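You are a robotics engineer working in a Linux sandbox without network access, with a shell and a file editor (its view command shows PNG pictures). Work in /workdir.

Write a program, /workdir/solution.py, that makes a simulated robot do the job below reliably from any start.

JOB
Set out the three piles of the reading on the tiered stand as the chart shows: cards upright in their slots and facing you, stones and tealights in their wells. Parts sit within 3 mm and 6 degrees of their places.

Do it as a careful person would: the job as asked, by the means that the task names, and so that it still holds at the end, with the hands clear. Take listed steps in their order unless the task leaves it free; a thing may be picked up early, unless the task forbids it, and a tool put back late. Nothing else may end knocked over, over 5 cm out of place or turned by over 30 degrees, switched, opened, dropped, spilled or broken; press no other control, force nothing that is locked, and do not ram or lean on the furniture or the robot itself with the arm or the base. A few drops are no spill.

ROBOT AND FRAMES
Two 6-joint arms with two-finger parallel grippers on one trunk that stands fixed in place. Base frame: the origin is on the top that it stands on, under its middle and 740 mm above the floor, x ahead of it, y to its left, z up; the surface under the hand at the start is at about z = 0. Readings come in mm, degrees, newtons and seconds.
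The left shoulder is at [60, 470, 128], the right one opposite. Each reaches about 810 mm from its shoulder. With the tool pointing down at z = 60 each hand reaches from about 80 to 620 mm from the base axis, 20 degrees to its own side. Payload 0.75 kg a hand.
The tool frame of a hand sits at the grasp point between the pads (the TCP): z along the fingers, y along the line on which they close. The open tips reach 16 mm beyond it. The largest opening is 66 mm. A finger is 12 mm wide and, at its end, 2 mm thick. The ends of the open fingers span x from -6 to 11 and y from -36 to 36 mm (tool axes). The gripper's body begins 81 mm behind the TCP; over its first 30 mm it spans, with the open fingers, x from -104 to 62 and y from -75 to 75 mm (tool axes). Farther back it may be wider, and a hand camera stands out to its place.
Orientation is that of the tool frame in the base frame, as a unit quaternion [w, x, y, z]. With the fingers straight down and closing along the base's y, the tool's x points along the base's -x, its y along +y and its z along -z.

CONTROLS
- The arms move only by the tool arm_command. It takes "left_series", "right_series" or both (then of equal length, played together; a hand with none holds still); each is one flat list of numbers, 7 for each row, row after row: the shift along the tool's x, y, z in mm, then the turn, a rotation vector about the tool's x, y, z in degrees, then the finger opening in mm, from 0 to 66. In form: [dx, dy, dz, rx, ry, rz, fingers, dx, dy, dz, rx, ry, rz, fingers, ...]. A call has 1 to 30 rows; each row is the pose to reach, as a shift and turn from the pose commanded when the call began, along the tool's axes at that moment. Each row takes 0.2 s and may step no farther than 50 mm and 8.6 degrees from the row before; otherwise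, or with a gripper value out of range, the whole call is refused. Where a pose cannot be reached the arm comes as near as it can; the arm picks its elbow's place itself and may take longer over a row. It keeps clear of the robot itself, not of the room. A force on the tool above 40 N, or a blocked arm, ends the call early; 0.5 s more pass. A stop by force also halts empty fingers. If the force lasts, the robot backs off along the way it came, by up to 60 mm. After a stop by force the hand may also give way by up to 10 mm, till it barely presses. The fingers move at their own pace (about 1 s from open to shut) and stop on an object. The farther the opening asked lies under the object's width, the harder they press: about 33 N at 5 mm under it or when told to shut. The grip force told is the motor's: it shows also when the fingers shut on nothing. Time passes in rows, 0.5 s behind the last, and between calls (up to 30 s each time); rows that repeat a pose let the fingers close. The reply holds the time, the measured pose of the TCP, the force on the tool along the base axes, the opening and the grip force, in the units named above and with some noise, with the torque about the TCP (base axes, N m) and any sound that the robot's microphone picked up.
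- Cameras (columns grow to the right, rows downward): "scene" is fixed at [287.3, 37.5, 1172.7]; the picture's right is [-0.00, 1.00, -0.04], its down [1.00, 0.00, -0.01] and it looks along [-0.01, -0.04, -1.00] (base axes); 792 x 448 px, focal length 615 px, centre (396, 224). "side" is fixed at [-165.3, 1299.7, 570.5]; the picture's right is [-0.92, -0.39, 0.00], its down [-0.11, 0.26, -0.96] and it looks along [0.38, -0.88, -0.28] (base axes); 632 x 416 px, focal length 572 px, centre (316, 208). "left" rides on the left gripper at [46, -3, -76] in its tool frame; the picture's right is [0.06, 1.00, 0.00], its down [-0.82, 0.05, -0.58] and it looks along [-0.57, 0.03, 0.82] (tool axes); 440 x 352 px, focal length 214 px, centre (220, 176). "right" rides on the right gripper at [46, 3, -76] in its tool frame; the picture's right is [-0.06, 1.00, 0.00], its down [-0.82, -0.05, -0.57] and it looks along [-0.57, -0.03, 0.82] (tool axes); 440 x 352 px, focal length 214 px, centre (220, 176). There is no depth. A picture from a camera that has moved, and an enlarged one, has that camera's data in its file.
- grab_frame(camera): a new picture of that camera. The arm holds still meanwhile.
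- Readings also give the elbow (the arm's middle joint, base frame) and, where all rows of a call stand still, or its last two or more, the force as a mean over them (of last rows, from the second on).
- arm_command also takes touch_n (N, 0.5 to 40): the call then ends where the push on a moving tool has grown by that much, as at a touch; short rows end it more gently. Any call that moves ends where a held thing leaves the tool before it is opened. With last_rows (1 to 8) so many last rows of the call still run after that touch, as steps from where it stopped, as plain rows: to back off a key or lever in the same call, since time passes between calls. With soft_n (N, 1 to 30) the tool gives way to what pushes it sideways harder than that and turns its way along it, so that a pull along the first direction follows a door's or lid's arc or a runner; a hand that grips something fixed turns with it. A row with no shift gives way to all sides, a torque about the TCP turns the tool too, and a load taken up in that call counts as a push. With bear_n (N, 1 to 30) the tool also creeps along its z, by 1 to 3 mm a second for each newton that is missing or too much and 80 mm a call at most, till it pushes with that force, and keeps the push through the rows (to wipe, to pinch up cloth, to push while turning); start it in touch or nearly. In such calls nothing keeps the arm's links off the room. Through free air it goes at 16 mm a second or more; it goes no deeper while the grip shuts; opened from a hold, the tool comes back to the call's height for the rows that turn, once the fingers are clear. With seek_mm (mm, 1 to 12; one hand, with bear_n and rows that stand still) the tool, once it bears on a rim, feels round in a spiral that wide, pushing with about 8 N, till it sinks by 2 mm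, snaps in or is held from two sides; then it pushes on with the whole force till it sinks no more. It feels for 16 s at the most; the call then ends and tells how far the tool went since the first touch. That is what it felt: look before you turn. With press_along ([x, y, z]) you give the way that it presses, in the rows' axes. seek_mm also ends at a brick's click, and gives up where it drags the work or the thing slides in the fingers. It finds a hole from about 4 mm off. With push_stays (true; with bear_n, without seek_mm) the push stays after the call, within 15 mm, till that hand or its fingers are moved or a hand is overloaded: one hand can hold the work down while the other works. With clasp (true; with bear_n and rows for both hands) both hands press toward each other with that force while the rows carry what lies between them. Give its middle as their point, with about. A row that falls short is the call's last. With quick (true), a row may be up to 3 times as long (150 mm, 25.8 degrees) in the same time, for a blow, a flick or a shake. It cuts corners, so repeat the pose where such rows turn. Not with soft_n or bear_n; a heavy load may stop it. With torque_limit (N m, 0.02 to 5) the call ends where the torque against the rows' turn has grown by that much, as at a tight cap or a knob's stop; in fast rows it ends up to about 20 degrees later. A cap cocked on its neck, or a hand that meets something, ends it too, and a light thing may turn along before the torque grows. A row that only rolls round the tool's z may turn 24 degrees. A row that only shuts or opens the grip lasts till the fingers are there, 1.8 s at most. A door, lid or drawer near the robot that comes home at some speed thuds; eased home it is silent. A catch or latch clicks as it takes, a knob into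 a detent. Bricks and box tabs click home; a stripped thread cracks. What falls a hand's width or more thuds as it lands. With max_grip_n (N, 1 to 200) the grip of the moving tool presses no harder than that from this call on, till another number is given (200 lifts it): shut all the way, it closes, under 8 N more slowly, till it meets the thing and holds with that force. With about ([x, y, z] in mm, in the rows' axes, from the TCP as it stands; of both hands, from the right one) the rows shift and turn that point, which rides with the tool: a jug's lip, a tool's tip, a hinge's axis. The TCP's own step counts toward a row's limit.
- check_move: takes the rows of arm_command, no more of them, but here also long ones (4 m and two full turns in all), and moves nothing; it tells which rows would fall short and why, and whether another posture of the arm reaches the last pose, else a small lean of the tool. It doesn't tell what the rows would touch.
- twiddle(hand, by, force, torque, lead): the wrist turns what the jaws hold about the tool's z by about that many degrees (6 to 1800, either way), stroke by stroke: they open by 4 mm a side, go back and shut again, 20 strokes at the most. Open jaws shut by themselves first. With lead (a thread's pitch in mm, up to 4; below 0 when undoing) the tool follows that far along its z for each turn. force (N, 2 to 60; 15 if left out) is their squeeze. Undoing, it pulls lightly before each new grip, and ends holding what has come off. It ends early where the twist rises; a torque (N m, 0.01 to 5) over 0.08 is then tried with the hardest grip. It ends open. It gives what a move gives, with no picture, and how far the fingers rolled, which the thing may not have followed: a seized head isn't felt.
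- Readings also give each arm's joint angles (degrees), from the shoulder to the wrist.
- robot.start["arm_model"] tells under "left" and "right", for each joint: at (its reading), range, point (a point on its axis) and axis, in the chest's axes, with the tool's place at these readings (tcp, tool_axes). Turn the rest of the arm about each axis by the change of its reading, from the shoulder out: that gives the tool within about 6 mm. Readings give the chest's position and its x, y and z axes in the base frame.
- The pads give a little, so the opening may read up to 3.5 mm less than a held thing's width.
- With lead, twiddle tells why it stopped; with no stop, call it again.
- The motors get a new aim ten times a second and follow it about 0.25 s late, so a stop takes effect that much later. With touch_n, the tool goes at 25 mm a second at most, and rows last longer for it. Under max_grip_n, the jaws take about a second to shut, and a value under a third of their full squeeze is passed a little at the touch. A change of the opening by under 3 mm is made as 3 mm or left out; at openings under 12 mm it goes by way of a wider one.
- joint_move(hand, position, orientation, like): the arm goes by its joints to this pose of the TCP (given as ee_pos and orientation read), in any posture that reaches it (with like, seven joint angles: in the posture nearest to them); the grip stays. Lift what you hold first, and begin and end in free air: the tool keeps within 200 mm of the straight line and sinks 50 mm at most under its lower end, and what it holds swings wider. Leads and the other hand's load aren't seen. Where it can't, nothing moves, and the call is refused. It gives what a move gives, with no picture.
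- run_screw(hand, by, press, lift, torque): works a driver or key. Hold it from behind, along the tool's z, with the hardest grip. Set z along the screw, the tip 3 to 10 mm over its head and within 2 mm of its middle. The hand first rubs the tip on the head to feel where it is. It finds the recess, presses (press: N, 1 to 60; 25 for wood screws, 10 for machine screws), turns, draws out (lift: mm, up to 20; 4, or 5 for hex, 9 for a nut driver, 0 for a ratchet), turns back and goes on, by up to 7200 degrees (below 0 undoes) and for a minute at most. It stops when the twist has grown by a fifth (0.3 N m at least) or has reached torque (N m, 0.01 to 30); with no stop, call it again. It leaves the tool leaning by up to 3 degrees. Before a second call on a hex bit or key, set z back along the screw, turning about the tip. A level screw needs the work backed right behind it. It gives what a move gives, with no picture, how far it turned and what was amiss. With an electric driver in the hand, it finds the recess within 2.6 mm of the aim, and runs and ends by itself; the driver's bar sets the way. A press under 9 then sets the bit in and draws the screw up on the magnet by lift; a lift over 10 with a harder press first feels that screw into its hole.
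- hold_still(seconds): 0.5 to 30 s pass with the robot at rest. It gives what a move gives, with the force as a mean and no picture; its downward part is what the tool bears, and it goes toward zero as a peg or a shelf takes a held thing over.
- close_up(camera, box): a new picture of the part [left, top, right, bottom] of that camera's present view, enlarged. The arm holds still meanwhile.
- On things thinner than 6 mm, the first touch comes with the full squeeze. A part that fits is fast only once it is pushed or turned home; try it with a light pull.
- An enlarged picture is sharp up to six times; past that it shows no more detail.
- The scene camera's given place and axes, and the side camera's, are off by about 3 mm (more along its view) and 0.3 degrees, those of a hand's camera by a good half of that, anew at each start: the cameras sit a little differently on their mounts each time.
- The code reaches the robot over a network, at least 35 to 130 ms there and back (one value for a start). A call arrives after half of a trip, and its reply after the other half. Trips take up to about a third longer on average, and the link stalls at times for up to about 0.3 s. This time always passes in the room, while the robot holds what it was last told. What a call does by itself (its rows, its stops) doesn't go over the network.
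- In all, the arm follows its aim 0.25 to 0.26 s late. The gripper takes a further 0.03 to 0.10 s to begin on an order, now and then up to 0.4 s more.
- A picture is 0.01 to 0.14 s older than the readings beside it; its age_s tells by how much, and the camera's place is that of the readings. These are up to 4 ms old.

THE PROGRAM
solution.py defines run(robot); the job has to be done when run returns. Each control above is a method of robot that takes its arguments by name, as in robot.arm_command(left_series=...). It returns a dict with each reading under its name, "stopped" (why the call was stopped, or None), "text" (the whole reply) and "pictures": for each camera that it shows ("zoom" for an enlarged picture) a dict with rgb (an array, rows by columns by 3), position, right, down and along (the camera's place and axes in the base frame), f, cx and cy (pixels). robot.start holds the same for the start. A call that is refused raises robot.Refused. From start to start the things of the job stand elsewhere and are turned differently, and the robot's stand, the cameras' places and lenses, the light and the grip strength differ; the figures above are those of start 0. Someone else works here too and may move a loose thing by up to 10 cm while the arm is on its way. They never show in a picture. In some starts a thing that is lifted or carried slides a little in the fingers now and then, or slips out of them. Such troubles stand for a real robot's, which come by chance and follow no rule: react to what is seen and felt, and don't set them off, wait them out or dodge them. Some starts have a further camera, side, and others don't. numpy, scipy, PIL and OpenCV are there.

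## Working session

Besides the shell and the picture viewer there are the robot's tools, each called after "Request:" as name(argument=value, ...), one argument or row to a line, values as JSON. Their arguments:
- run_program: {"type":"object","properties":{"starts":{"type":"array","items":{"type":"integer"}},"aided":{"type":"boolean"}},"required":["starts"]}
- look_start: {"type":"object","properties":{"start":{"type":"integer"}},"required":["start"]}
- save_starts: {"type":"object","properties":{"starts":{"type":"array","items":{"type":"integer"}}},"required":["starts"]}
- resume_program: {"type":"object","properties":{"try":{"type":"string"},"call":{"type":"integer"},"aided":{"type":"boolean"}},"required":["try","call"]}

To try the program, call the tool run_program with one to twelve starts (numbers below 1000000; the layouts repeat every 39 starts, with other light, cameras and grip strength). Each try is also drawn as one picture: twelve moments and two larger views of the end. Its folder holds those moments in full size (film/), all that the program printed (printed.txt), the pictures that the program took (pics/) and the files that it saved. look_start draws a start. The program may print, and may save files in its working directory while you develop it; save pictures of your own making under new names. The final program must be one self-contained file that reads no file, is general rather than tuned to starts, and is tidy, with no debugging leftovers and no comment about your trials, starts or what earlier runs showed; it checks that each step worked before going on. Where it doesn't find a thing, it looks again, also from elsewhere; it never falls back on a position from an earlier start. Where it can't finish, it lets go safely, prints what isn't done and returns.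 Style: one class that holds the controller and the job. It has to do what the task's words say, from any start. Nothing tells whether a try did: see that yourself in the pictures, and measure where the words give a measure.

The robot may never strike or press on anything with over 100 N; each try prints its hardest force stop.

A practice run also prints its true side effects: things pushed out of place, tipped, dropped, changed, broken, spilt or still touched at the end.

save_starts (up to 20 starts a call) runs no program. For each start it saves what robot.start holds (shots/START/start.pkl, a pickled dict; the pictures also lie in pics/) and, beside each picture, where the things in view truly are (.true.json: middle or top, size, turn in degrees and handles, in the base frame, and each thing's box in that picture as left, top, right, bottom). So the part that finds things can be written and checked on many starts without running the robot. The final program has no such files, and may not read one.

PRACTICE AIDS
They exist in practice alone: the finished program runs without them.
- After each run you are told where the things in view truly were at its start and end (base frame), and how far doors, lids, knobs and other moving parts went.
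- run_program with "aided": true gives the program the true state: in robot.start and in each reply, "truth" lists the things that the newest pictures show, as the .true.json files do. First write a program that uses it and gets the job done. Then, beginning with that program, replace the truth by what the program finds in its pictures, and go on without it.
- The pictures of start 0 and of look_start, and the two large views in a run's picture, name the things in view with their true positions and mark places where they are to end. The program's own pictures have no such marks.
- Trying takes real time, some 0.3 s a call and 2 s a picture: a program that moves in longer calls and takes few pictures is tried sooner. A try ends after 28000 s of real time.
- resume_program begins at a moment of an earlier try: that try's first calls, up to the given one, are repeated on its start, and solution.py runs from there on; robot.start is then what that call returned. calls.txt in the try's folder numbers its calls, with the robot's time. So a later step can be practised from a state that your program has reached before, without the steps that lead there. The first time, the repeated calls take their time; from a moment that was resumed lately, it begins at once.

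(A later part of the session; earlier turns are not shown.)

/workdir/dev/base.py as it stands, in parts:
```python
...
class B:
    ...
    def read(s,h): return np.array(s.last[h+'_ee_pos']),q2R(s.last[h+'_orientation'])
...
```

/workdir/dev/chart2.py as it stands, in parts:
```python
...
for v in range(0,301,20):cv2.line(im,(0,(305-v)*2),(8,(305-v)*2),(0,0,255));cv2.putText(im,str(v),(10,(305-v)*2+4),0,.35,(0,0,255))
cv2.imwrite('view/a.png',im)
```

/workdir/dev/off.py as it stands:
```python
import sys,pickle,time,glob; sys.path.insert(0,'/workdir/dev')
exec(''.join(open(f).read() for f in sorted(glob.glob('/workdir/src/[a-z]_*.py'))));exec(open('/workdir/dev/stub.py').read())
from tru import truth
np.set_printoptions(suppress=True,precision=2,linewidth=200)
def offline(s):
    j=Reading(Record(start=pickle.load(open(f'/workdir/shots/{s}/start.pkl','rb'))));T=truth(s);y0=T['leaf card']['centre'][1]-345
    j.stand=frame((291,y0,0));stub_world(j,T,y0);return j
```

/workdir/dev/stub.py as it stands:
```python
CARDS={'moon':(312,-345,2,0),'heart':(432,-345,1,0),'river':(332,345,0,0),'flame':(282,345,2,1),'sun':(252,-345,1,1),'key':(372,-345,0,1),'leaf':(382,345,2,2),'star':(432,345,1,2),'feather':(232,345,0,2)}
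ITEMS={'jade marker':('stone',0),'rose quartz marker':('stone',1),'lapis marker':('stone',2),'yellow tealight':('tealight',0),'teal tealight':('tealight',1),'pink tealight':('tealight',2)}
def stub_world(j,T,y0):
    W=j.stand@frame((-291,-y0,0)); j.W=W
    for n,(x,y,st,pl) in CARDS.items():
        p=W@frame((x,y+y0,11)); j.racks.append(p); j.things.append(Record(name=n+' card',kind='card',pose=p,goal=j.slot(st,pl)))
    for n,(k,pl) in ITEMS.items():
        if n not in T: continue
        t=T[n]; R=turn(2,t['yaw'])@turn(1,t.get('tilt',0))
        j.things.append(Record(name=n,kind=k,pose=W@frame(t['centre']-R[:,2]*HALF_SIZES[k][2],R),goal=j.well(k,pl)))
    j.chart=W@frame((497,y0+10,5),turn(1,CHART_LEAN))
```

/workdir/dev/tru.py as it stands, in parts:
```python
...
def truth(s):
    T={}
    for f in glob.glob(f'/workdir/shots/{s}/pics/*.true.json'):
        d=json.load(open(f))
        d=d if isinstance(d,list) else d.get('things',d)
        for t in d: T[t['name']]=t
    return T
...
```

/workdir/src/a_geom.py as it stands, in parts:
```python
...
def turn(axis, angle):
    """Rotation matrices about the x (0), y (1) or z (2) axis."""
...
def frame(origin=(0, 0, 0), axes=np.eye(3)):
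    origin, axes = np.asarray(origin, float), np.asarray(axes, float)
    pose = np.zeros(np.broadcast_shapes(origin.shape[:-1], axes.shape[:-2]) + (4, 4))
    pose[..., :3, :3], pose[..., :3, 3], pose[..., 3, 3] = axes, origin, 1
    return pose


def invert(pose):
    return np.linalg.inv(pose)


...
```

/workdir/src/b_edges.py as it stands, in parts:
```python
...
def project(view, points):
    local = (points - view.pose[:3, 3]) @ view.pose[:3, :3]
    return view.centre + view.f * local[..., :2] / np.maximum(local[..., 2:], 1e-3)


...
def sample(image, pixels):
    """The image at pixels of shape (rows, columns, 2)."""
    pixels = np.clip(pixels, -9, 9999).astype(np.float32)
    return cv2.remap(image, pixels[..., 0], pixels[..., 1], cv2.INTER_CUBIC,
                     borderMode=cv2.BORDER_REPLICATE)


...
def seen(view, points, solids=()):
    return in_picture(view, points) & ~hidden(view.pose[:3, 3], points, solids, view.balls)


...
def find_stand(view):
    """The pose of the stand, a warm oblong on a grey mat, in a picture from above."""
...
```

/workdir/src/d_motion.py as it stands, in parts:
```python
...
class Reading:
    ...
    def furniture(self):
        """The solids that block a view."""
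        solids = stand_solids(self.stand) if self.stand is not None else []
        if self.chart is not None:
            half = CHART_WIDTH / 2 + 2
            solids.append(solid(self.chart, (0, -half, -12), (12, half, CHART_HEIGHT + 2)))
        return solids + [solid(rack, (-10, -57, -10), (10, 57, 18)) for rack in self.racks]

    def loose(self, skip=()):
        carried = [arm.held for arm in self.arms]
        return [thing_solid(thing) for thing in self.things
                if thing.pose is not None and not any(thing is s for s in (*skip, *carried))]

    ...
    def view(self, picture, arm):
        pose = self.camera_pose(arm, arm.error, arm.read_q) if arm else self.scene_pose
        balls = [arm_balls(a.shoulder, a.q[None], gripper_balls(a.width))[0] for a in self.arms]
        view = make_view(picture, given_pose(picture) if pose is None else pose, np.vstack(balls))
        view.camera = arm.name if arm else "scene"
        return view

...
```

Request:
run_program(
  starts=[4],
  aided=true,
)

```text
start 4: the program ran to its end; ended at 450 s after 320 calls; force stops 0; side effects: none; picture: runs/014_start4/film.png
truly, at the start (base frame, mm): moon card middle [312.0, -345.0, 82.0], turned -90.0 degrees; flame card middle [282.0, 345.0, 82.0], turned -90.0 degrees; leaf card middle [382.0, 345.0, 82.0], turned -90.0 degrees; heart card middle [432.0, -345.0, 82.0], turned -90.0 degrees; sun card middle [252.0, -345.0, 82.0], turned -90.0 degrees; star card middle [432.0, 345.0, 82.0], turned -90.0 degrees; river card middle [332.0, 345.0, 82.0], turned -90.0 degrees; key card middle [372.0, -345.0, 82.0], turned -90.0 degrees; feather card middle [232.0, 345.0, 82.0], turned -90.0 degrees; jade marker middle [323.0, -237.0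, 30.0], turned 90.0 degrees; yellow tealight middle [306.0, 241.0, 17.0], turned 58.0 degrees; rose quartz marker middle [174.0, 237.0, 30.0], turned -48.0 degrees; teal tealight middle [265.0, -249.0, 17.0], turned 164.0 degrees; lapis marker middle [560.0, 264.0, 21.0], turned 170.0 degrees; pink tealight middle [433.0, -107.0, 17.0], turned -152.0 degrees; sun cloth middle [439.0, 564.0, 25.0], its own corners [[325.0, 579.0, 54.0], [368.0, 530.0, 1.0], [598.0, 545.0, 15.0], [463.0, 706.0, 12.0]], 31% lying open
truly, at the end (base frame, mm): moon card middle [372.0, 118.0, 138.0], turned -90.0 degrees; flame card middle [372.0, 0.0, 138.0], turned -90.0 degrees; leaf card middle [382.0, 345.0, 82.0], turned -90.0 degrees; heart card middle [433.0, -345.0, 82.0], turned -90.0 degrees; sun card middle [327.0, 1.0, 113.0], turned -90.0 degrees; star card middle [432.0, 345.0, 82.0], turned -90.0 degrees; river card middle [283.0, 117.0, 88.0], turned -90.0 degrees; key card middle [373.0, -345.0, 82.0], turned -90.0 degrees; feather card middle [232.0, 345.0, 82.0], turned -90.0 degrees; jade marker middle [226.0, 148.0, 40.0], turned -135.0 degrees; yellow tealight middle [227.0, 90.0, 30.0], turned 90.0 degrees; rose quartz marker middle [226.0, 31.0, 40.0], turned -45.0 degrees; teal tealight middle [227.0, -28.0, 30.0], turned 105.0 degrees; lapis marker middle [560.0, 264.0, 21.0], turned 170.0 degrees; pink tealight middle [433.0, -107.0, 17.0], turned -152.0 degrees; sun cloth middle [439.0, 564.0, 25.0], its own corners [[325.0, 579.0, 54.0], [368.0, 530.0, 1.0], [598.0, 545.0, 15.0], [463.0, 706.0, 12.0]], 31% lying open
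calls 321 pics 111 t 449.9 real 581
```

```bash
cd /workdir; cat runs/014_start4/notes.txt; ls runs/014_start4 runs/014_start4/film
```

```text
[41 t=84] == rose quartz marker left 3.950112338533028e-07 [ 0. -0. -1.] [-0.21  0.98 -0.  ] [ 0.21 -0.98 29.  ]
[44 t=89] above w 44.0 F 0.1 [-0.5  0.1  0.9]
[48 t=92] at w 44.0 F 0.0 [ 0.4 -0.2  0. ]
[50 t=94] shut w 27.5 F 33.0 [-0.1 -0.1  0.1] foot-goal [-52.8  206.68  -7.81] lag [ 0.1 -0.3 -0.1] truth [174.0, 237.0, 30.0] -48.0 0
[54 t=96] lifted w 27.5 F 33.0 [ 0.2  0.1 -2.6] foot-goal [-52.98 207.64  35.37] lag [ 0.3 -0.6  1.3] truth [173.0, 238.0, 73.0] -48.0 0
[55 t=99] over w 27.5 F 33.2 [-1.7  3.1 -1.1] foot-goal [ 0.75  1.07 37.04] lag [-0.7 -1.1  1. ]
[65 t=116] hover w 27.5 F 32.8 [-0.2  0.2 -0.2] foot-goal [-0.35 -0.14 15.41] lag [-0.   0.4  0.7] truth [226.0, 31.0, 53.0] -45.0 0
[66 t=117] down w 27.5 F 32.8 [ 0.  -0.3  0.3] foot-goal [-0.07 -0.13  9.41] lag [-0.3  0.4 -1.3]
[67 t=118] down w 27.5 F 32.6 [0.8 0.8 1. ] foot-goal [-0.52  0.06  2.31] lag [ 0.2  0.2 -0.2]
[68 t=120] down w 27.5 F 33.0 [-1.3  2.3 12.7] foot-goal [-0.43 -0.24  2.11] lag [ 0.1  0.5 -6. ]
[70 t=121] open w 40.5 F 0.1 [-0.7 -0.6  0.3] foot-goal [-0.15 -0.64 -2.39] lag [-0.2  0.9 -1.5] truth [226.0, 31.0, 40.0] -45.0 0
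[76 t=136] off w 40.5 F 0.0 [-0.8 -0.1 -1.3] truth [226.0, 31.0, 40.0] -45.0 0
[77 t=141] == yellow tealight left 0.12658585404328054 [ 0.    0.13 -0.99] [0.04 0.99 0.13] [-0.07 -2.03 22.8 ]
[80 t=146] above w 53.5 F 0.1 [0.5 0.5 1. ]
[83 t=148] at w 53.5 F 0.1 [ 0.  -0.2  0.8]
[85 t=150] shut w 37.5 F 32.7 [0.4 0.4 1.8] foot-goal [ 80.48 150.28 -11.59] lag [-0.6  0.9  0.2] truth [307.0, 241.0, 17.0] 58.0 0
[89 t=152] lifted w 37.5 F 33.1 [-0.3  0.  -1.6] foot-goal [ 79.7  150.35  31.31] lag [-0.2 -0.5  1.2] truth [306.0, 241.0, 60.0] 58.0 0
[90 t=155] over w 37.5 F 32.6 [-0.4  2.6 -0.6] foot-goal [ 0.03  0.59 34.19] lag [-0.  -0.7 -0.2]
[97 t=162] hover w 37.5 F 33.0 [-0.2 -0.2  1.1] foot-goal [ 0.59 -0.48 12.71] lag [-0.6  0.9  0.1] truth [227.0, 91.0, 40.0] 90.0 0
[98 t=163] down w 37.5 F 33.0 [0.3 0.2 0.9] foot-goal [ 0.32 -0.55  6.1 ] lag [-0.4  0.9 -1.3]
[99 t=165] down w 37.5 F 33.2 [-1.3  1.5  9.4] foot-goal [ 0.39 -0.65  1.4 ] lag [-0.4  1.  -2.6]
[100 t=166] down w 37.5 F 32.8 [-2.   2.8 16.1] foot-goal [ 0.42 -0.78  1.31] lag [-0.5  1.1 -8.5]
[102 t=167] open w 50.2 F 0.1 [-2.6  0.8  6.7] foot-goal [-3.27 -3.17 -0.61] lag [ 3.2  3.4 -6.5] truth [227.0, 90.0, 30.0] 90.0 0
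[107 t=174] off w 50.5 F 0.1 [ 0.3  0.5 -2.2] truth [227.0, 90.0, 30.0] 90.0 0
[108 t=178] == teal tealight right 0.5294241166857183 [ 0.18 -0.19 -0.97] [ 0.67 -0.7   0.26] [-2.11  2.19 22.47]
[112 t=186] above w 54.0 F 0.0 [ 0.9 -0.4  1. ]
[116 t=188] at w 54.0 F 0.0 [-1.1 -0.1 -0.1]
[118 t=190] shut w 37.5 F 32.4 [0.2 0.6 0.7] foot-goal [  39.06 -220.8   -11.48] lag [ 0.2 -0.8  0.4] truth [265.0, -249.0, 17.0] 164.0 0
[122 t=193] lifted w 37.5 F 33.2 [-0.5  0.3 -1.4] foot-goal [  38.32 -222.53   31.85] lag [0.2 0.1 1.2] truth [265.0, -250.0, 60.0] 164.0 0
[123 t=196] over w 37.5 F 33.0 [-0.6 -3.  -0.6] foot-goal [-0.17 -0.47 33.26] lag [0.2 0.5 0.7]
[132 t=211] hover w 37.5 F 33.1 [ 0.2 -0.2 -0.8] foot-goal [-0.05 -0.69 13.75] lag [-0.2 -0.5  0.5] truth [227.0, -29.0, 41.0] 105.0 0
[133 t=213] down w 37.5 F 33.0 [-0.1  0.4  0.7] foot-goal [ 0.44 -0.17  7.39] lag [-0.6 -1.  -1.1]
[134 t=214] down w 37.5 F 32.7 [0.4 0.8 5.8] foot-goal [ 0.32 -0.65  2.18] lag [-0.5 -0.6 -1.9]
[135 t=216] down w 37.5 F 33.1 [ 0.  -1.5 13.8] foot-goal [ 0.34 -0.49  1.99] lag [-0.5 -0.7 -7.7]
[137 t=216] open w 50.2 F 0.0 [ 0.4 -1.1  5.5] foot-goal [ 3.8  -1.03 -0.89] lag [-4.  -0.1 -4.8] truth [227.0, -28.0, 30.0] 105.0 0
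[143 t=231] off w 50.5 F 0.0 [ 0.6 -1.  -1.6] truth [227.0, -28.0, 30.0] 105.0 0
[144 t=236] == jade marker right 1.011401055635626 [ 0.19 -0.33 -0.92] [-0.46  0.8  -0.38] [-1.07  1.85 28.77]
[147 t=240] above w 44.3 F 0.0 [0.4 0.7 1.3]
[152 t=244] at w 44.3 F 0.1 [-0.2 -0.2  0. ]
[154 t=245] shut w 27.3 F 33.6 [ 0.1 -0.7 -0.3] foot-goal [  96.38 -386.13   -7.81] lag [ 0.2 -0.8  0.3] truth [323.0, -237.0, 30.0] 90.0 0
[158 t=248] lifted w 27.3 F 33.3 [ 0.  -0.1 -2.3] foot-goal [  95.53 -385.91   34.67] lag [0.4 0.1 1.3] truth [322.0, -237.0, 73.0] 90.0 0
[159 t=255] over w 27.3 F 32.7 [-1.7 -3.8 -0.6] foot-goal [ 0.88 -1.8  35.68] lag [-0.9  1.6  2.3]
[169 t=263] hover w 27.3 F 33.0 [ 1.5  2.4 -0.8] foot-goal [ 0.31 -0.06 13.24] lag [0.  0.2 2.3] truth [225.0, 145.0, 50.0] -135.0 0
[170 t=264] down w 27.3 F 33.2 [0.5 0.7 1.6] foot-goal [1.02 1.24 9.46] lag [-0.5 -0.8 -1.9]
[171 t=266] down w 27.3 F 33.2 [1.9 3.2 2.5] foot-goal [1.1  2.   4.51] lag [-0.6 -1.4 -3. ]
[172 t=267] down w 27.3 F 33.3 [-0.5 -0.9  9.2] foot-goal [0.86 2.29 3.14] lag [-0.3 -1.6 -7.6]
[174 t=268] open w 40.2 F 0.0 [0.5 2.6 2.3] foot-goal [-0.8   1.41 -1.18] lag [ 1.2 -1.1 -3.3] truth [226.0, 148.0, 40.0] -135.0 0
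[179 t=274] off w 40.2 F 0.1 [ 0.3 -0.7 -0.4] truth [226.0, 148.0, 40.0] -135.0 0
[180 t=280] == moon card right 2.71185757717301 [ 0.    0.77 -0.64] [-0.   -0.64 -0.77] [ -0.01 -19.49 133.91]
[183 t=285] above w 16.2 F 0.0 [ 0.2 -0.4  1.3]
[188 t=289] at w 16.2 F 0.1 [ 1.4 -0.1  0.7]
[190 t=290] shut w 0.0 F 31.6 [-1.2  0.5  0.3] foot-goal [ -59.38 -462.4   -53.77] lag [0.5 0.6 1.6] truth [314.0, -345.0, 82.0] -90.0 0
[194 t=293] lifted w 0.0 F 31.0 [ 0.5  0.2 -1.6] foot-goal [ -60.54 -465.84  -12.5 ] lag [0.2 1.3 1.6] truth [313.0, -347.0, 123.0] -90.0 1
[195 t=298] over w 0.0 F 31.5 [-3.  -3.5 -1.8] foot-goal [ 0.11 -1.73 43.96] lag [0.1 1.  1.9]
[203 t=304] hover w 0.0 F 31.4 [ 0.4  0.6 -0.5] foot-goal [ 0.27  0.1  22.43] lag [0.  1.3 2.7] truth [371.0, 118.0, 159.0] -90.0 0
[204 t=306] down w 0.0 F 32.2 [1.6 2.8 0.7] foot-goal [ 1.07  1.46 17.19] lag [-0.2  0.7  0. ]
[205 t=308] down w 0.0 F 31.1 [ 2.  -0.1  4.5] foot-goal [ 2.61  2.19 16.39] lag [-1.3  1.1 -5. ]
[206 t=309] down w 0.0 F 32.1 [ 0.5 -1.9  6.3] foot-goal [ 3.01  2.56 16.05] lag [ -1.4   2.2 -10.4]
[207 t=310] down w 0.0 F 31.3 [ 0.2 -0.2  1.1] foot-goal [3.03 1.02 7.29] lag [-1.4  2.7 -7.8]
[208 t=311] down w 0.0 F 31.4 [ 1.3 -0.4  4.9] foot-goal [2.56 3.73 3.3 ] lag [-1.   1.2 -9.6]
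[210 t=312] open w 11.9 F 0.0 [ 0.  -0.7 -0.3] foot-goal [ 1.78  0.75 -2.91] lag [-0.6  2.2 -3.7] truth [372.0, 118.0, 138.0] -90.0 0
[215 t=318] off w 11.9 F 0.1 [-2.6 -4.6 -1.3] truth [372.0, 118.0, 138.0] -90.0 0
[216 t=324] == flame card left 0.7521835697798074 [-0.   -0.5  -0.87] [ 0.    0.87 -0.5 ] [  0.     3.13 135.43]
[219 t=328] above w 16.5 F 0.0 [ 0.2 -0.4  1.9]
[222 t=330] at w 16.5 F 0.1 [ 0.4 -0.9  1.1]
[224 t=332] shut w 0.0 F 30.4 [ 1.  -0.2  0.5] foot-goal [-89.24 345.19 -53.98] lag [-0.2 -0.6  0.3] truth [282.0, 345.0, 82.0] -90.0 0
[228 t=334] lifted w 0.0 F 30.2 [ 0.4  0.2 -0.8] foot-goal [-90.38 344.95 -11.29] lag [0.4 0.3 1.9] truth [282.0, 345.0, 125.0] -90.0 0
[229 t=340] over w 0.0 F 30.5 [-2.4  3.2 -1.9] foot-goal [ 0.48  1.81 45.87] lag [-0.5 -1.6  0.1]
[238 t=348] hover w 0.0 F 30.6 [ 1.7 -2.2  1.2] foot-goal [-0.16 -0.11 23.31] lag [-1.1 -0.5  0.3] truth [372.0, 1.0, 159.0] -90.0 0
[239 t=350] down w 0.0 F 29.8 [ 2.7 -2.6  1.6] foot-goal [-0.81  0.57 15.28] lag [-0.9 -0.7  0.4]
[240 t=351] down w 0.0 F 30.5 [ 2.1 -3.1  0.9] foot-goal [-1.03  0.03  8.26] lag [-0.8 -0.3  1.4]
[241 t=352] down w 0.0 F 30.3 [ 2.1 -2.9  2.8] foot-goal [-0.36 -0.16  2.37] lag [-0.8 -0.4  1.3]
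[242 t=353] down w 0.0 F 30.0 [ 1.5 -0.1  5.9] foot-goal [-0.06 -1.39  2.3 ] lag [-0.7 -0.3 -4.6]
[243 t=355] down w 0.0 F 30.5 [1.  1.1 8.3] foot-goal [ 0.72 -3.29  2.28] lag [ -0.8   0.  -10.5]
[245 t=356] open w 12.2 F 0.0 [-0.5 -0.4  0.6] foot-goal [-0.98 -0.25 -2.4 ] lag [ 0.2 -1.4 -5.9] truth [372.0, 0.0, 138.0] -90.0 0
[250 t=362] off w 12.2 F 0.0 [-1.7  3.5 -1.8] truth [372.0, 0.0, 138.0] -90.0 0
[251 t=367] == sun card right 0.32637818144406644 [ 0.    0.34 -0.94] [-0.   -0.94 -0.34] [ -0.    -1.8  135.86]
[254 t=371] above w 16.5 F 0.1 [ 0.9 -0.9  0.4]
[257 t=374] at w 16.5 F 0.1 [0.5 0.3 0.1]
[259 t=375] shut w 0.0 F 30.1 [0.9 1.  1.9] foot-goal [ -79.63 -345.07  -30.03] lag [0.4 0.5 1.2] truth [253.0, -345.0, 82.0] -90.0 0
[263 t=377] lifted w 0.0 F 29.7 [ 0.6 -0.1 -1.3] foot-goal [ -79.19 -345.84   14.31] lag [0.9 0.5 1.8] truth [253.0, -345.0, 126.0] -90.0 0
[264 t=382] over w 0.0 F 29.4 [-1.5 -3.6 -1.8] foot-goal [ 0.22 -2.61 44.39] lag [0.1 2.1 1.6]
[274 t=390] hover w 0.0 F 29.8 [ 0.3  0.6 -0.4] foot-goal [-0.14 -0.11 23.2 ] lag [-0.1  0.2  0.1] truth [329.0, 0.0, 135.0] -90.0 0
[275 t=392] down w 0.0 F 30.5 [2.1 3.  0.2] foot-goal [ 0.   -0.65 15.8 ] lag [-0.3  0.4 -0.5]
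[276 t=393] down w 0.0 F 30.2 [1.3 2.6 0.1] foot-goal [ 0.44 -0.36 10.2 ] lag [-0.5  0.2 -0.9]
[277 t=394] down w 0.0 F 30.1 [2.5 2.5 2. ] foot-goal [ 0.17 -1.35  1.39] lag [-0.2  0.8  1.9]
[278 t=395] down w 0.0 F 30.3 [1.9 1.3 7.2] foot-goal [1.84 0.49 0.92] lag [-1.   0.3 -3.6]
[279 t=397] down w 0.0 F 30.0 [ 0.4 -0.6 11.1] foot-goal [2.75 2.11 0.88] lag [-0.9 -0.  -9.5]
[281 t=398] open w 12.2 F 0.1 [-0.2  1.   1.2] foot-goal [ 1.27  0.63 -4.48] lag [-0.4  0.1 -4.2] truth [327.0, 1.0, 113.0] -90.0 3
[286 t=404] off w 12.2 F 0.1 [-1.7 -3.3 -2.3] truth [327.0, 1.0, 113.0] -90.0 3
[287 t=409] == river card left 0.0033177790377009963 [-0. -0. -1.] [ 0.  1. -0.] [ -0.  -1. 136.]
[290 t=413] above w 16.2 F 0.0 [0.4 0.4 0.8]
[293 t=416] at w 16.2 F 0.1 [ 0.1 -0.5  1.5]
[295 t=417] shut w 0.0 F 32.3 [-0.1 -0.4  1.4] foot-goal [ 44.31 227.26  -4.2 ] lag [-0.2  0.3  0.2] truth [332.0, 345.0, 82.0] -90.0 0
[299 t=419] lifted w 0.0 F 32.5 [ 0.2  0.4 -1.1] foot-goal [ 42.4  227.9   38.98] lag [ 1.4 -0.4  1.3] truth [330.0, 346.0, 125.0] -90.0 0
[300 t=423] over w 0.0 F 33.0 [-0.9  1.8 -0.8] foot-goal [ 0.16  2.32 45.62] lag [-0.2 -1.8  0.4]
[308 t=430] hover w 0.0 F 32.4 [-0.4  0.5 -0.4] foot-goal [-0.39 -0.63 25.1 ] lag [ 0.6 -0.1  0. ] truth [289.0, 117.0, 111.0] -90.0 0
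[309 t=432] down w 0.0 F 32.5 [ 0.5 -0.9  0.9] foot-goal [ 0.86 -1.82 18.72] lag [-0.   0.5 -1.6]
[310 t=433] down w 0.0 F 32.9 [ 0.3 -0.4  0.2] foot-goal [ 0.43 -1.42 11.62] lag [ 0.4  0.1 -0.5]
[311 t=434] down w 0.0 F 33.1 [ 0.3 -0.2  0.5] foot-goal [ 0.6  -1.52  5.42] lag [ 0.2  0.2 -0.3]
[312 t=436] down w 0.0 F 32.3 [ 0.4 -0.3  8.4] foot-goal [ 1.67 -2.72  2.04] lag [-0.5  1.  -2.9]
[313 t=437] down w 0.0 F 33.2 [-0.6  0.9 14.1] foot-goal [ 2.64 -3.98  1.98] lag [-0.7  1.2 -8.9]
[315 t=438] open w 12.2 F 0.0 [-1.9  1.8 -1. ] foot-goal [-0.04 -0.53 -5.28] lag [ 0.6 -0.5 -1.6] truth [285.0, 117.0, 88.0] -90.0 2
[320 t=445] off w 12.2 F 0.0 [ 1.3  0.6 -1.2] truth [283.0, 117.0, 88.0] -90.0 4
runs/014_start4:
calls.txt
film
film.png
log.pkl
notes.txt
pics
printed.txt
solution.py

runs/014_start4/film:
00_0s.png
01_14s.png
02_38s.png
03_70s.png
04_96s.png
05_123s.png
06_148s.png
07_188s.png
08_240s.png
09_300s.png
10_362s.png
11_450s.png
```

View /workdir/runs/014_start4/film.png

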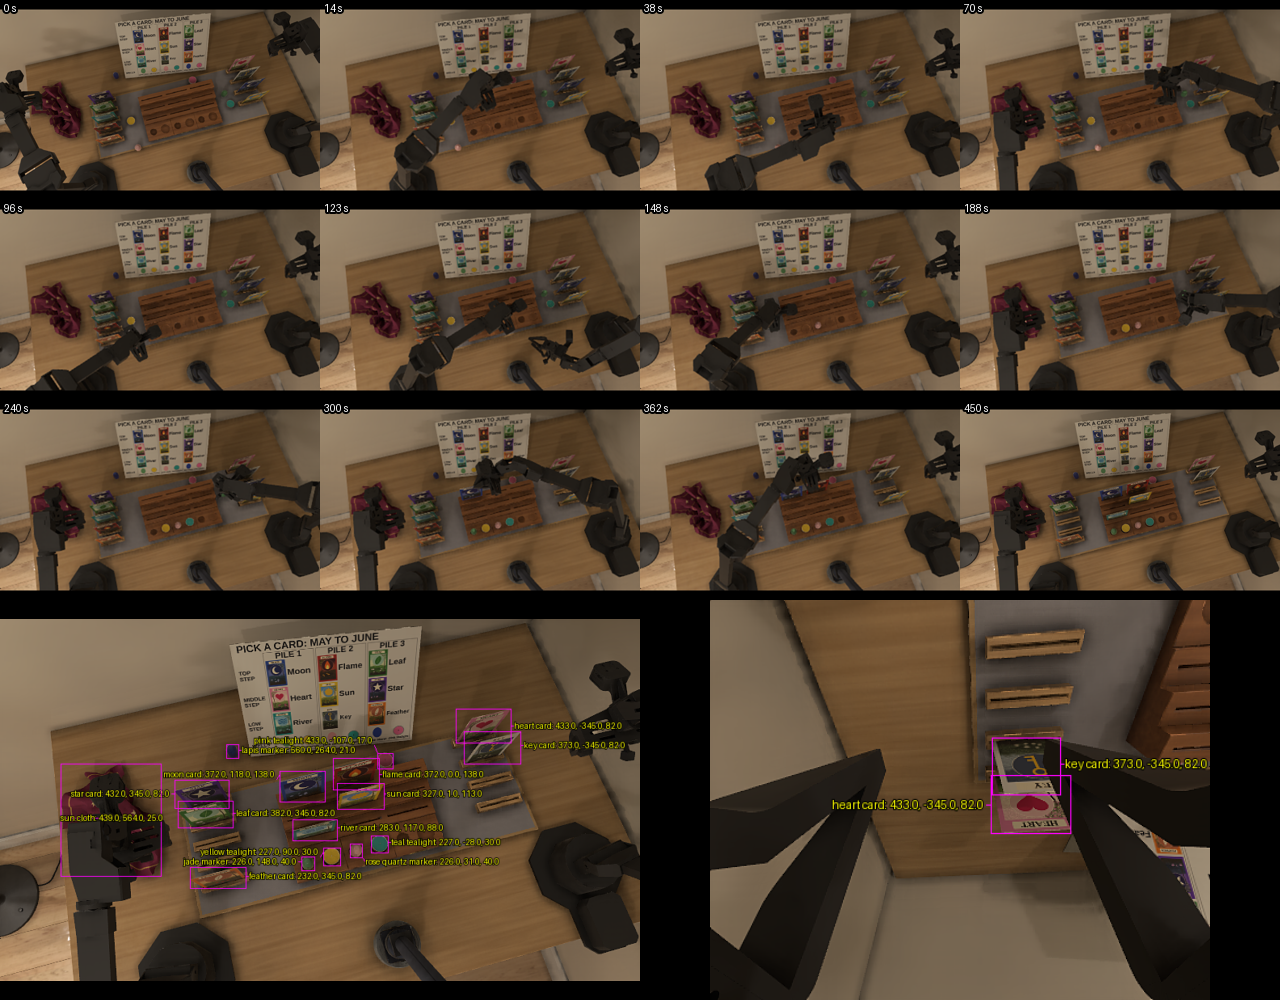

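```bash
cd /workdir; cat dev/mont.py; python3 - <<'E'
import pickle,numpy as np,cv2
L=pickle.load(open('runs/014_start4/log.pkl','rb'))['log']
for i,l in enumerate(L):
    if i<32 or i>60 and i<76: print(i,l['tag'],l['camera'],l['pic']['rgb'].shape,round(l['pic']['f']),end=' | ')
def mont(idx,name,cols=4):
    ims=[cv2.putText(cv2.resize(L[i]['pic']['rgb'],(440,352)).copy(),f"{i} {L[i]['tag']} {L[i]['camera']}",(4,14),0,.45,(255,255,0),1) for i in idx]
    while len(ims)%cols: ims.append(ims[0]*0)
    cv2.imwrite(name,np.vstack([np.hstack(ims[i:i+cols]) for i in range(0,len(ims),cols)])[...,::-1])
mont(range(15,27),'view/a.png');mont(range(63,75),'view/b.png')
E
```

```text
import pickle, json, glob, numpy as np, cv2
for k in range(4):
    ims=[]
    for s in range(k*10,k*10+10):
        d=pickle.load(open(f'shots/{s}/start.pkl','rb'))
        im=d['pictures']['scene']['rgb'][:,:,::-1].copy()
        cv2.putText(im,str(s),(10,30),0,1,(0,255,255),2)
        ims.append(im)
    m=np.vstack([np.hstack(ims[i:i+2]) for i in range(0,10,2)])
    cv2.imwrite(f'view/m{k}.jpg',m,[1,92])
0  scene (448, 792, 3) 580 | 1  left (352, 440, 3) 214 | 2  left (352, 440, 3) 214 | 3  left (352, 440, 3) 214 | 4  left (352, 440, 3) 214 | 5  left (352, 440, 3) 214 | 6  left (352, 440, 3) 214 | 7  left (352, 440, 3) 214 | 8  right (352, 440, 3) 214 | 9  right (352, 440, 3) 214 | 10  right (352, 440, 3) 214 | 11  right (352, 440, 3) 214 | 12  right (352, 440, 3) 214 | 13  right (352, 440, 3) 214 | 14  right (352, 440, 3) 214 | 15 above rose quartz marker left (352, 440, 3) 214 | 16 above rose quartz marker left (352, 440, 3) 579 | 17 at rose quartz marker left (352, 440, 3) 214 | 18 at rose quartz marker left (352, 440, 3) 579 | 19 lifted rose quartz marker left (352, 440, 3) 214 | 20 lifted rose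 quartz marker left (352, 440, 3) 579 | 21 hover rose quartz marker left (352, 440, 3) 214 | 22 hover rose quartz marker left (352, 440, 3) 579 | 23 hover rose quartz marker right (352, 440, 3) 214 | 24 hover rose quartz marker right (352, 440, 3) 855 | 25 off rose quartz marker left (352, 440, 3) 214 | 26 off rose quartz marker left (352, 440, 3) 579 | 27 above yellow tealight left (352, 440, 3) 214 | 28 above yellow tealight left (352, 440, 3) 579 | 29 at yellow tealight left (352, 440, 3) 214 | 30 at yellow tealight left (352, 440, 3) 579 | 31 lifted yellow tealight left (352, 440, 3) 214 | 61 off jade marker right (352, 440, 3) 214 | 62 off jade marker right (352, 440, 3) 506 | 63 above moon card right (352, 440, 3) 214 | 64 above moon card right (352, 440, 3) 506 | 65 at moon card right (352, 440, 3) 214 | 66 at moon card right (352, 440, 3) 506 | 67 lifted moon card right (352, 440, 3) 214 | 68 lifted moon card right (352, 440, 3) 506 | 69 hover moon card right (352, 440, 3) 214 | 70 hover moon card right (352, 440, 3) 506 | 71 hover moon card left (352, 440, 3) 214 | 72 hover moon card left (352, 440, 3) 395 | 73 off moon card right (352, 440, 3) 214 | 74 off moon card right (352, 440, 3) 506 | 75 above flame card left (352, 440, 3) 214 | 
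```

View /workdir/view/a.png

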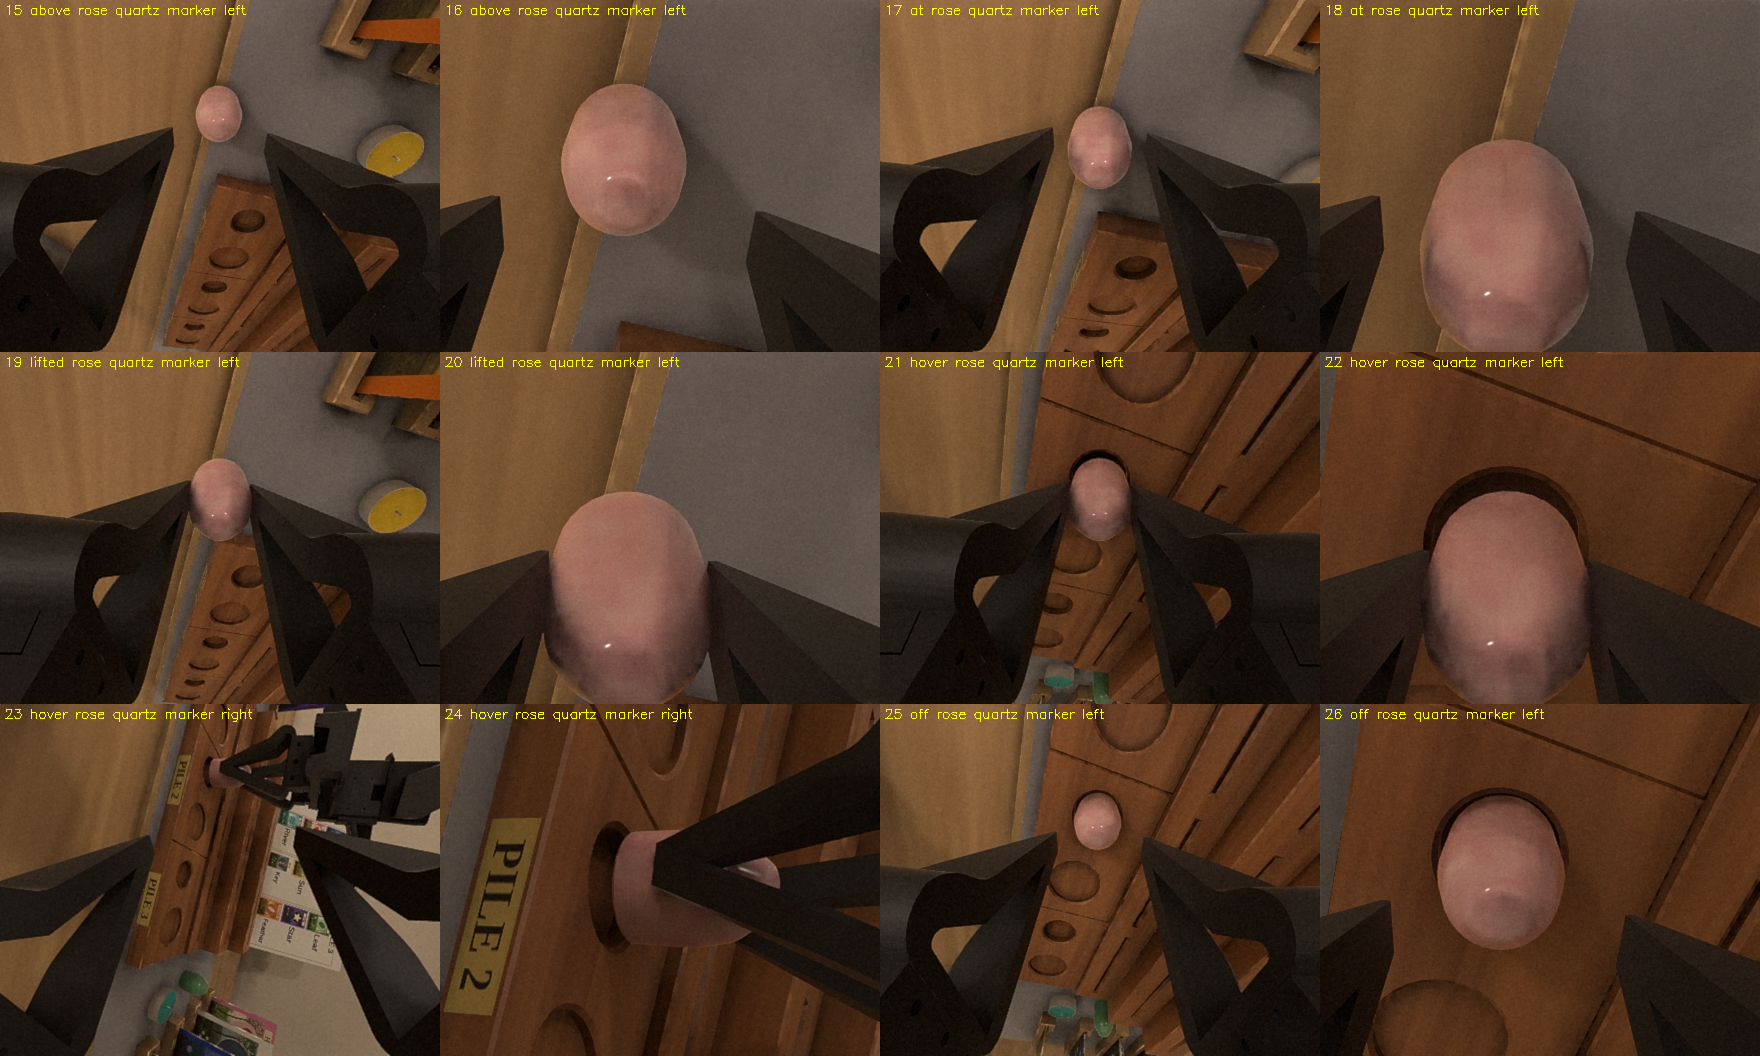

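View /workdir/view/b.png

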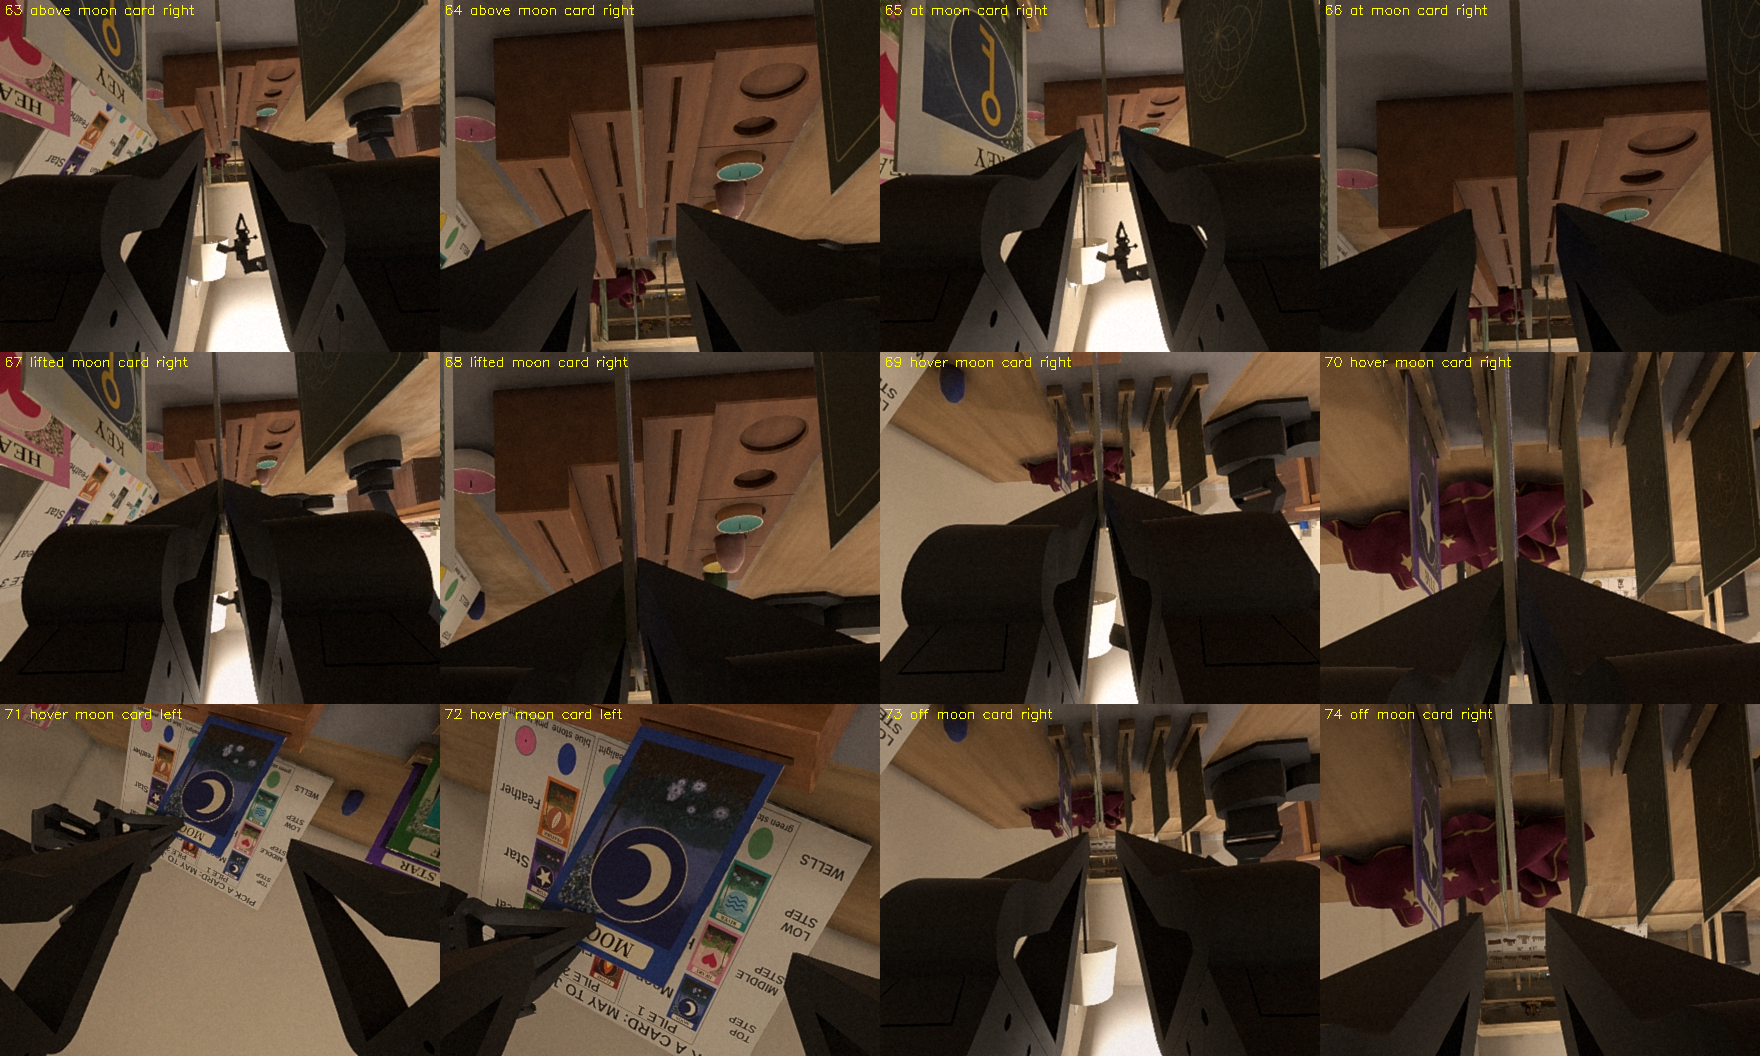

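```bash
cd /workdir; cat dev/tru.py; ls shots/3 shots/3/pics; python3 - <<'E'
import json
d=json.load(open('/workdir/shots/3/pics/000_scene.true.json'))
print(type(d)); x=d if isinstance(d,list) else list(d.values())[0]
print(x[0]);print(x[9]);print(x[-1])
E
python3 - <<'E'
import sys; sys.path.insert(0,'/workdir/dev')
from tru import truth
for s in range(39):
    T=truth(s); y0=T['leaf card']['centre'][1]-345
    print(s,int(y0),' '.join(f"{n[:2]}({t['centre'][0]:.0f},{t['centre'][1]-y0:.0f},{t['centre'][2]:.0f}{',T%d/%d'%(t['tilt'],t['yaw']) if t.get('tilt') else ''})" for n,t in sorted(T.items()) if 'marker' in n or 'tealight' in n))
E
```

```text
import json,glob,pickle,numpy as np
def truth(s):
    T={}
    for f in glob.glob(f'/workdir/shots/{s}/pics/*.true.json'):
        d=json.load(open(f))
        d=d if isinstance(d,list) else d.get('things',d)
        for t in d: T[t['name']]=t
    return T
NAMES=('jade marker','rose quartz marker','lapis marker','yellow tealight','teal tealight','pink tealight')
if __name__=='__main__':
  for s in range(39):
    T=truth(s);y0=T['leaf card']['centre'][1]-345
    o=f'{s:2d} y0={y0:4.0f} '
    for n in NAMES:
        t=T.get(n)
        o+='%-22s'%('?' if t is None else '%d,%d,%d t%d y%d'%(t['centre'][0],t['centre'][1]-y0,t['centre'][2],t.get('tilt',0),t.get('yaw',0)))
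    print(o)
shots/3:
pics
start.pkl

shots/3/pics:
000_left.json
000_left.png
000_left.true.json
000_right.json
000_right.png
000_right.true.json
000_scene.json
000_scene.png
000_scene.true.json
000_side.json
000_side.png
000_side.true.json
<class 'dict'>
0 0 ja(486,-107,14,T89/76) la(506,347,21) pi(468,-173,13,T20/-48) ro(235,248,30) te(243,-237,17) ye(310,231,17)
1 0 ja(289,-218,30) la(561,362,21) pi(437,-164,17) ro(270,235,30) te(435,-226,17) ye(164,244,16,T28/156)
2 0 ja(421,-215,30) la(445,158,30) pi(441,-157,17) ro(375,248,30) te(243,-237,17) ye(177,236,17)
3 0 ja(480,-161,15,T89/130) la(473,47,21) pi(436,-52,17) ro(115,160,15,T89/47) te(243,-237,17) ye(358,235,17)
4 0 ja(323,-237,30) la(560,264,21) pi(433,-107,17) ro(174,237,30) te(265,-249,17) ye(306,241,17)
5 -100 ja(435,-77,30) la(582,346,21) pi(432,-210,17) ro(294,260,30) te(243,-237,17) ye(157,243,13,T19/-164)
6 0 ja(291,-253,30) la(432,111,30) pi(345,-249,17) ro(202,247,30) te(243,-237,17) ye(323,237,17)
7 0 ja(427,-193,30) la(606,241,21) pi(246,-259,17) ro(244,217,30) te(445,-81,17) ye(323,237,17)
8 0 ja(309,-218,30) la(445,102,30) pi(443,-135,17) ro(183,241,30) te(243,-237,17) ye(323,237,17)
9 0 ja(452,-156,30) la(522,292,21) pi(441,-233,17) ro(284,227,30) te(267,-226,17) ye(347,246,17)
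10 0 ja(320,-215,30) la(431,56,30) pi(450,-119,17) ro(171,231,30) te(258,-262,17) ye(250,251,17)
11 0 ja(438,-79,30) la(408,218,30) pi(448,-257,17) ro(197,252,30) te(338,-233,17) ye(270,235,17)
12 0 ja(326,-456,15,T89/18) la(438,27,30) pi(441,-75,17) ro(171,238,30) te(303,-252,17) ye(323,237,17)
13 0 ja(495,-170,14,T89/84) la(486,149,14,T89/-91) pi(454,-74,17) ro(194,225,30) te(337,-262,17) ye(389,241,17)
14 0 ja(375,-251,30) la(442,38,30) pi(431,-39,17) ro(287,457,14,T89/6) te(230,-233,17) ye(356,263,17)
15 0 ja(493,-74,14,T89/85) la(427,75,30) pi(427,-240,17) ro(215,243,30) te(243,-237,17) ye(305,227,17)
16 0 ja(243,-222,30) la(496,143,21,T66/117) pi(457,-236,17) ro(202,244,30) te(439,-141,17) ye(309,223,17)
17 0 ja(229,-228,30) la(438,-11,30) pi(462,-253,15,T27/68) ro(266,248,30) te(430,-174,17) ye(359,241,17)
18 0 ja(432,-188,30) la(453,162,30) pi(444,-111,17) ro(191,251,30) te(374,-229,17) ye(375,256,17)
19 0 ja(484,-170,14,T89/-86) la(481,242,21) pi(467,-96,14,T20/176) ro(125,170,15,T89/-106) te(453,-250,17) ye(323,237,17)
20 0 ja(398,-443,14,T90/13) la(473,138,21) pi(353,-249,17) ro(385,244,30) te(243,-237,17) ye(312,224,17)
21 0 ja(442,-98,30) la(446,-18,30) pi(432,-185,17) ro(243,223,30) te(300,-255,17) ye(296,242,17)
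22 -100 ja(335,-266,30) la(494,291,21) pi(462,-217,16,T28/-147) ro(385,233,30) te(446,-120,17) ye(277,242,17)
23 0 ja(391,-220,30) la(493,214,14,T89/-89) pi(466,-38,14,T22/-10) ro(175,229,30) te(432,-153,17) ye(330,257,17)
24 0 ja(346,-216,30) la(486,138,14,T89/86) pi(455,-41,17) ro(380,463,14,T89/165) te(243,-237,17) ye(204,226,17)
25 -50 ja(347,-218,30) la(526,337,21) pi(467,-237,14,T21/134) ro(199,242,30) te(444,-161,17) ye(376,236,17)
26 -100 ja(304,-225,30) la(446,28,30) pi(465,-155,14,T23/-75) ro(203,225,30) te(243,-237,17) ye(323,237,17)
27 0 ja(347,-242,30) la(430,259,30) pi(403,-237,17) ro(381,261,30) te(243,-237,17) ye(304,226,17)
28 0 ja(327,-225,30) la(442,-26,30) pi(452,-212,17) ro(173,236,30) te(243,-237,17) ye(325,252,17)
29 0 ja(499,-234,14,T89/73) la(439,153,30) pi(325,-226,17) ro(382,451,15,T89/-179) te(437,-169,17) ye(438,-60,17)
30 -50 ja(419,-260,30) la(510,292,21) pi(452,-163,17) ro(242,211,30) te(272,-247,17) ye(323,237,17)
31 0 ja(445,-75,30) la(419,247,30) pi(333,-254,17) ro(274,242,30) te(426,-162,17) ye(323,237,17)
32 0 ja(398,-259,30) la(436,252,30) pi(462,-161,15,T27/85) ro(270,231,30) te(276,-246,17) ye(160,221,14,T22/-80)
33 0 ja(324,-222,30) la(510,311,21) pi(443,-144,17) ro(185,250,30) te(243,-237,17) ye(378,243,17)
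34 0 ja(492,-77,16,T82/93) la(481,318,21) pi(454,-134,17) ro(126,236,14,T89/85) te(328,-244,17) ye(220,226,17)
35 0 ja(439,-129,30) la(496,116,14,T89/96) pi(451,-192,17) ro(217,247,30) te(377,-252,17) ye(323,237,17)
36 -50 ja(440,-41,30) la(537,277,21) pi(320,-263,17) ro(243,237,30) te(463,-215,15,T25/-78) ye(361,231,17)
37 0 ja(301,-241,30) la(531,330,21) pi(379,-234,17) ro(243,237,30) te(243,-237,17) ye(330,256,17)
38 0 ja(450,-57,30) la(442,261,30) pi(378,-222,17) ro(243,237,30) te(312,-254,17) ye(323,237,17)Traceback (most recent call last):
  File "<stdin>", line 4, in <module>
TypeError: 'float' object is not subscriptable
```

```bash
cd /workdir; cat > dev/col.py <<'E'
exec(open('/workdir/dev/off.py').read())
import json
out={}
for s in range(40):
    st=pickle.load(open(f'/workdir/shots/{s}/start.pkl','rb'));T=truth(s);y0=T['leaf card']['centre'][1]-345
    j=offline(s);v=j.view(st['pictures']['scene'],None)
    S,fit=find_stand(v); v.pose=frame((291,y0,0))@invert(fit.pose)@v.pose
    sol=j.furniture()+j.loose()
    def col(P,skip=None):
        P=np.array(P,float);ok=seen(v,P,j.furniture()+j.loose([t for t in j.things if t.name==skip]))
        if ok.mean()<.3: return None
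        return np.median(sample(v.rgb,project(v,P[ok])[None])[0],0)
    mat=col([(x,y0+y,9) for x in(176,182,415,425,435,445) for y in range(-280,280,20)])
    def add(n,c):
        if c is None: return
        l=np.log((c+4)/(mat+4)); out.setdefault(n,[]).append([l[0]-l[1],l[2]-l[1],l.mean()])
    out.setdefault('matraw',[]).append([*np.log(mat/mat[1])[[0,2]],mat.mean()])
    add('table',col([(x,y0+y,0) for x in(100,130) for y in range(-300,300,20)]))
    add('stand',col([(291+x,y0+y,z) for x,z in((-15,33),(27,58),(70,83)) for y in range(-170,170,20)]))
    add('rack',col([(x,y0+345+y,25) for x in(225,275,325) for y in range(-40,40,20)]))
    add('cloth',col([(x,y0+y,40) for x in(420,450,480) for y in (560,580,600)]))
    for n in ITEMS:
        if n in T:
            c=np.array(T[n]['centre'])+[0,0,7]; r=9 if 'tea' in n else 5
            add(n,col([c+r*turn(2,a)[:,0] for a in range(0,360,45)],n))
for n,a in out.items():
    a=np.array(a);print(f'{n:20s}',len(a),'mean',a.mean(0),'min',a.min(0),'max',a.max(0))
E
python3 dev/col.py
```

```text
matraw               40 mean [ 0.15 -0.15 61.34] min [ 0.08 -0.24 50.65] max [ 0.24 -0.08 72.83]
table                40 mean [ 0.16 -0.31  0.3 ] min [ 0.1  -0.34  0.24] max [ 0.19 -0.26  0.35]
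stand                40 mean [ 0.34 -0.41 -0.1 ] min [ 0.29 -0.45 -0.21] max [ 0.37 -0.35  0.02]
cloth                31 mean [ 0.71  0.24 -0.55] min [ 0.46 -0.04 -0.77] max [ 0.91  0.4  -0.37]
jade marker          39 mean [-0.39 -0.33 -0.13] min [-0.5  -0.4  -0.53] max [-0.22 -0.27  0.07]
rose quartz marker   38 mean [0.18 0.02 0.57] min [ 0.12 -0.01  0.37] max [0.23 0.05 0.72]
lapis marker         38 mean [-0.12  0.6  -0.44] min [-0.21  0.29 -0.87] max [-0.01  0.73 -0.14]
yellow tealight      37 mean [ 0.13 -1.07  0.18] min [ 0.05 -1.2  -0.1 ] max [ 0.16 -0.81  0.55]
teal tealight        40 mean [-0.91 -0.04 -0.07] min [-1.03 -0.08 -0.28] max [-0.79 -0.    0.07]
pink tealight        39 mean [0.62 0.3  0.13] min [ 0.56  0.24 -0.  ] max [0.68 0.35 0.3 ]
```

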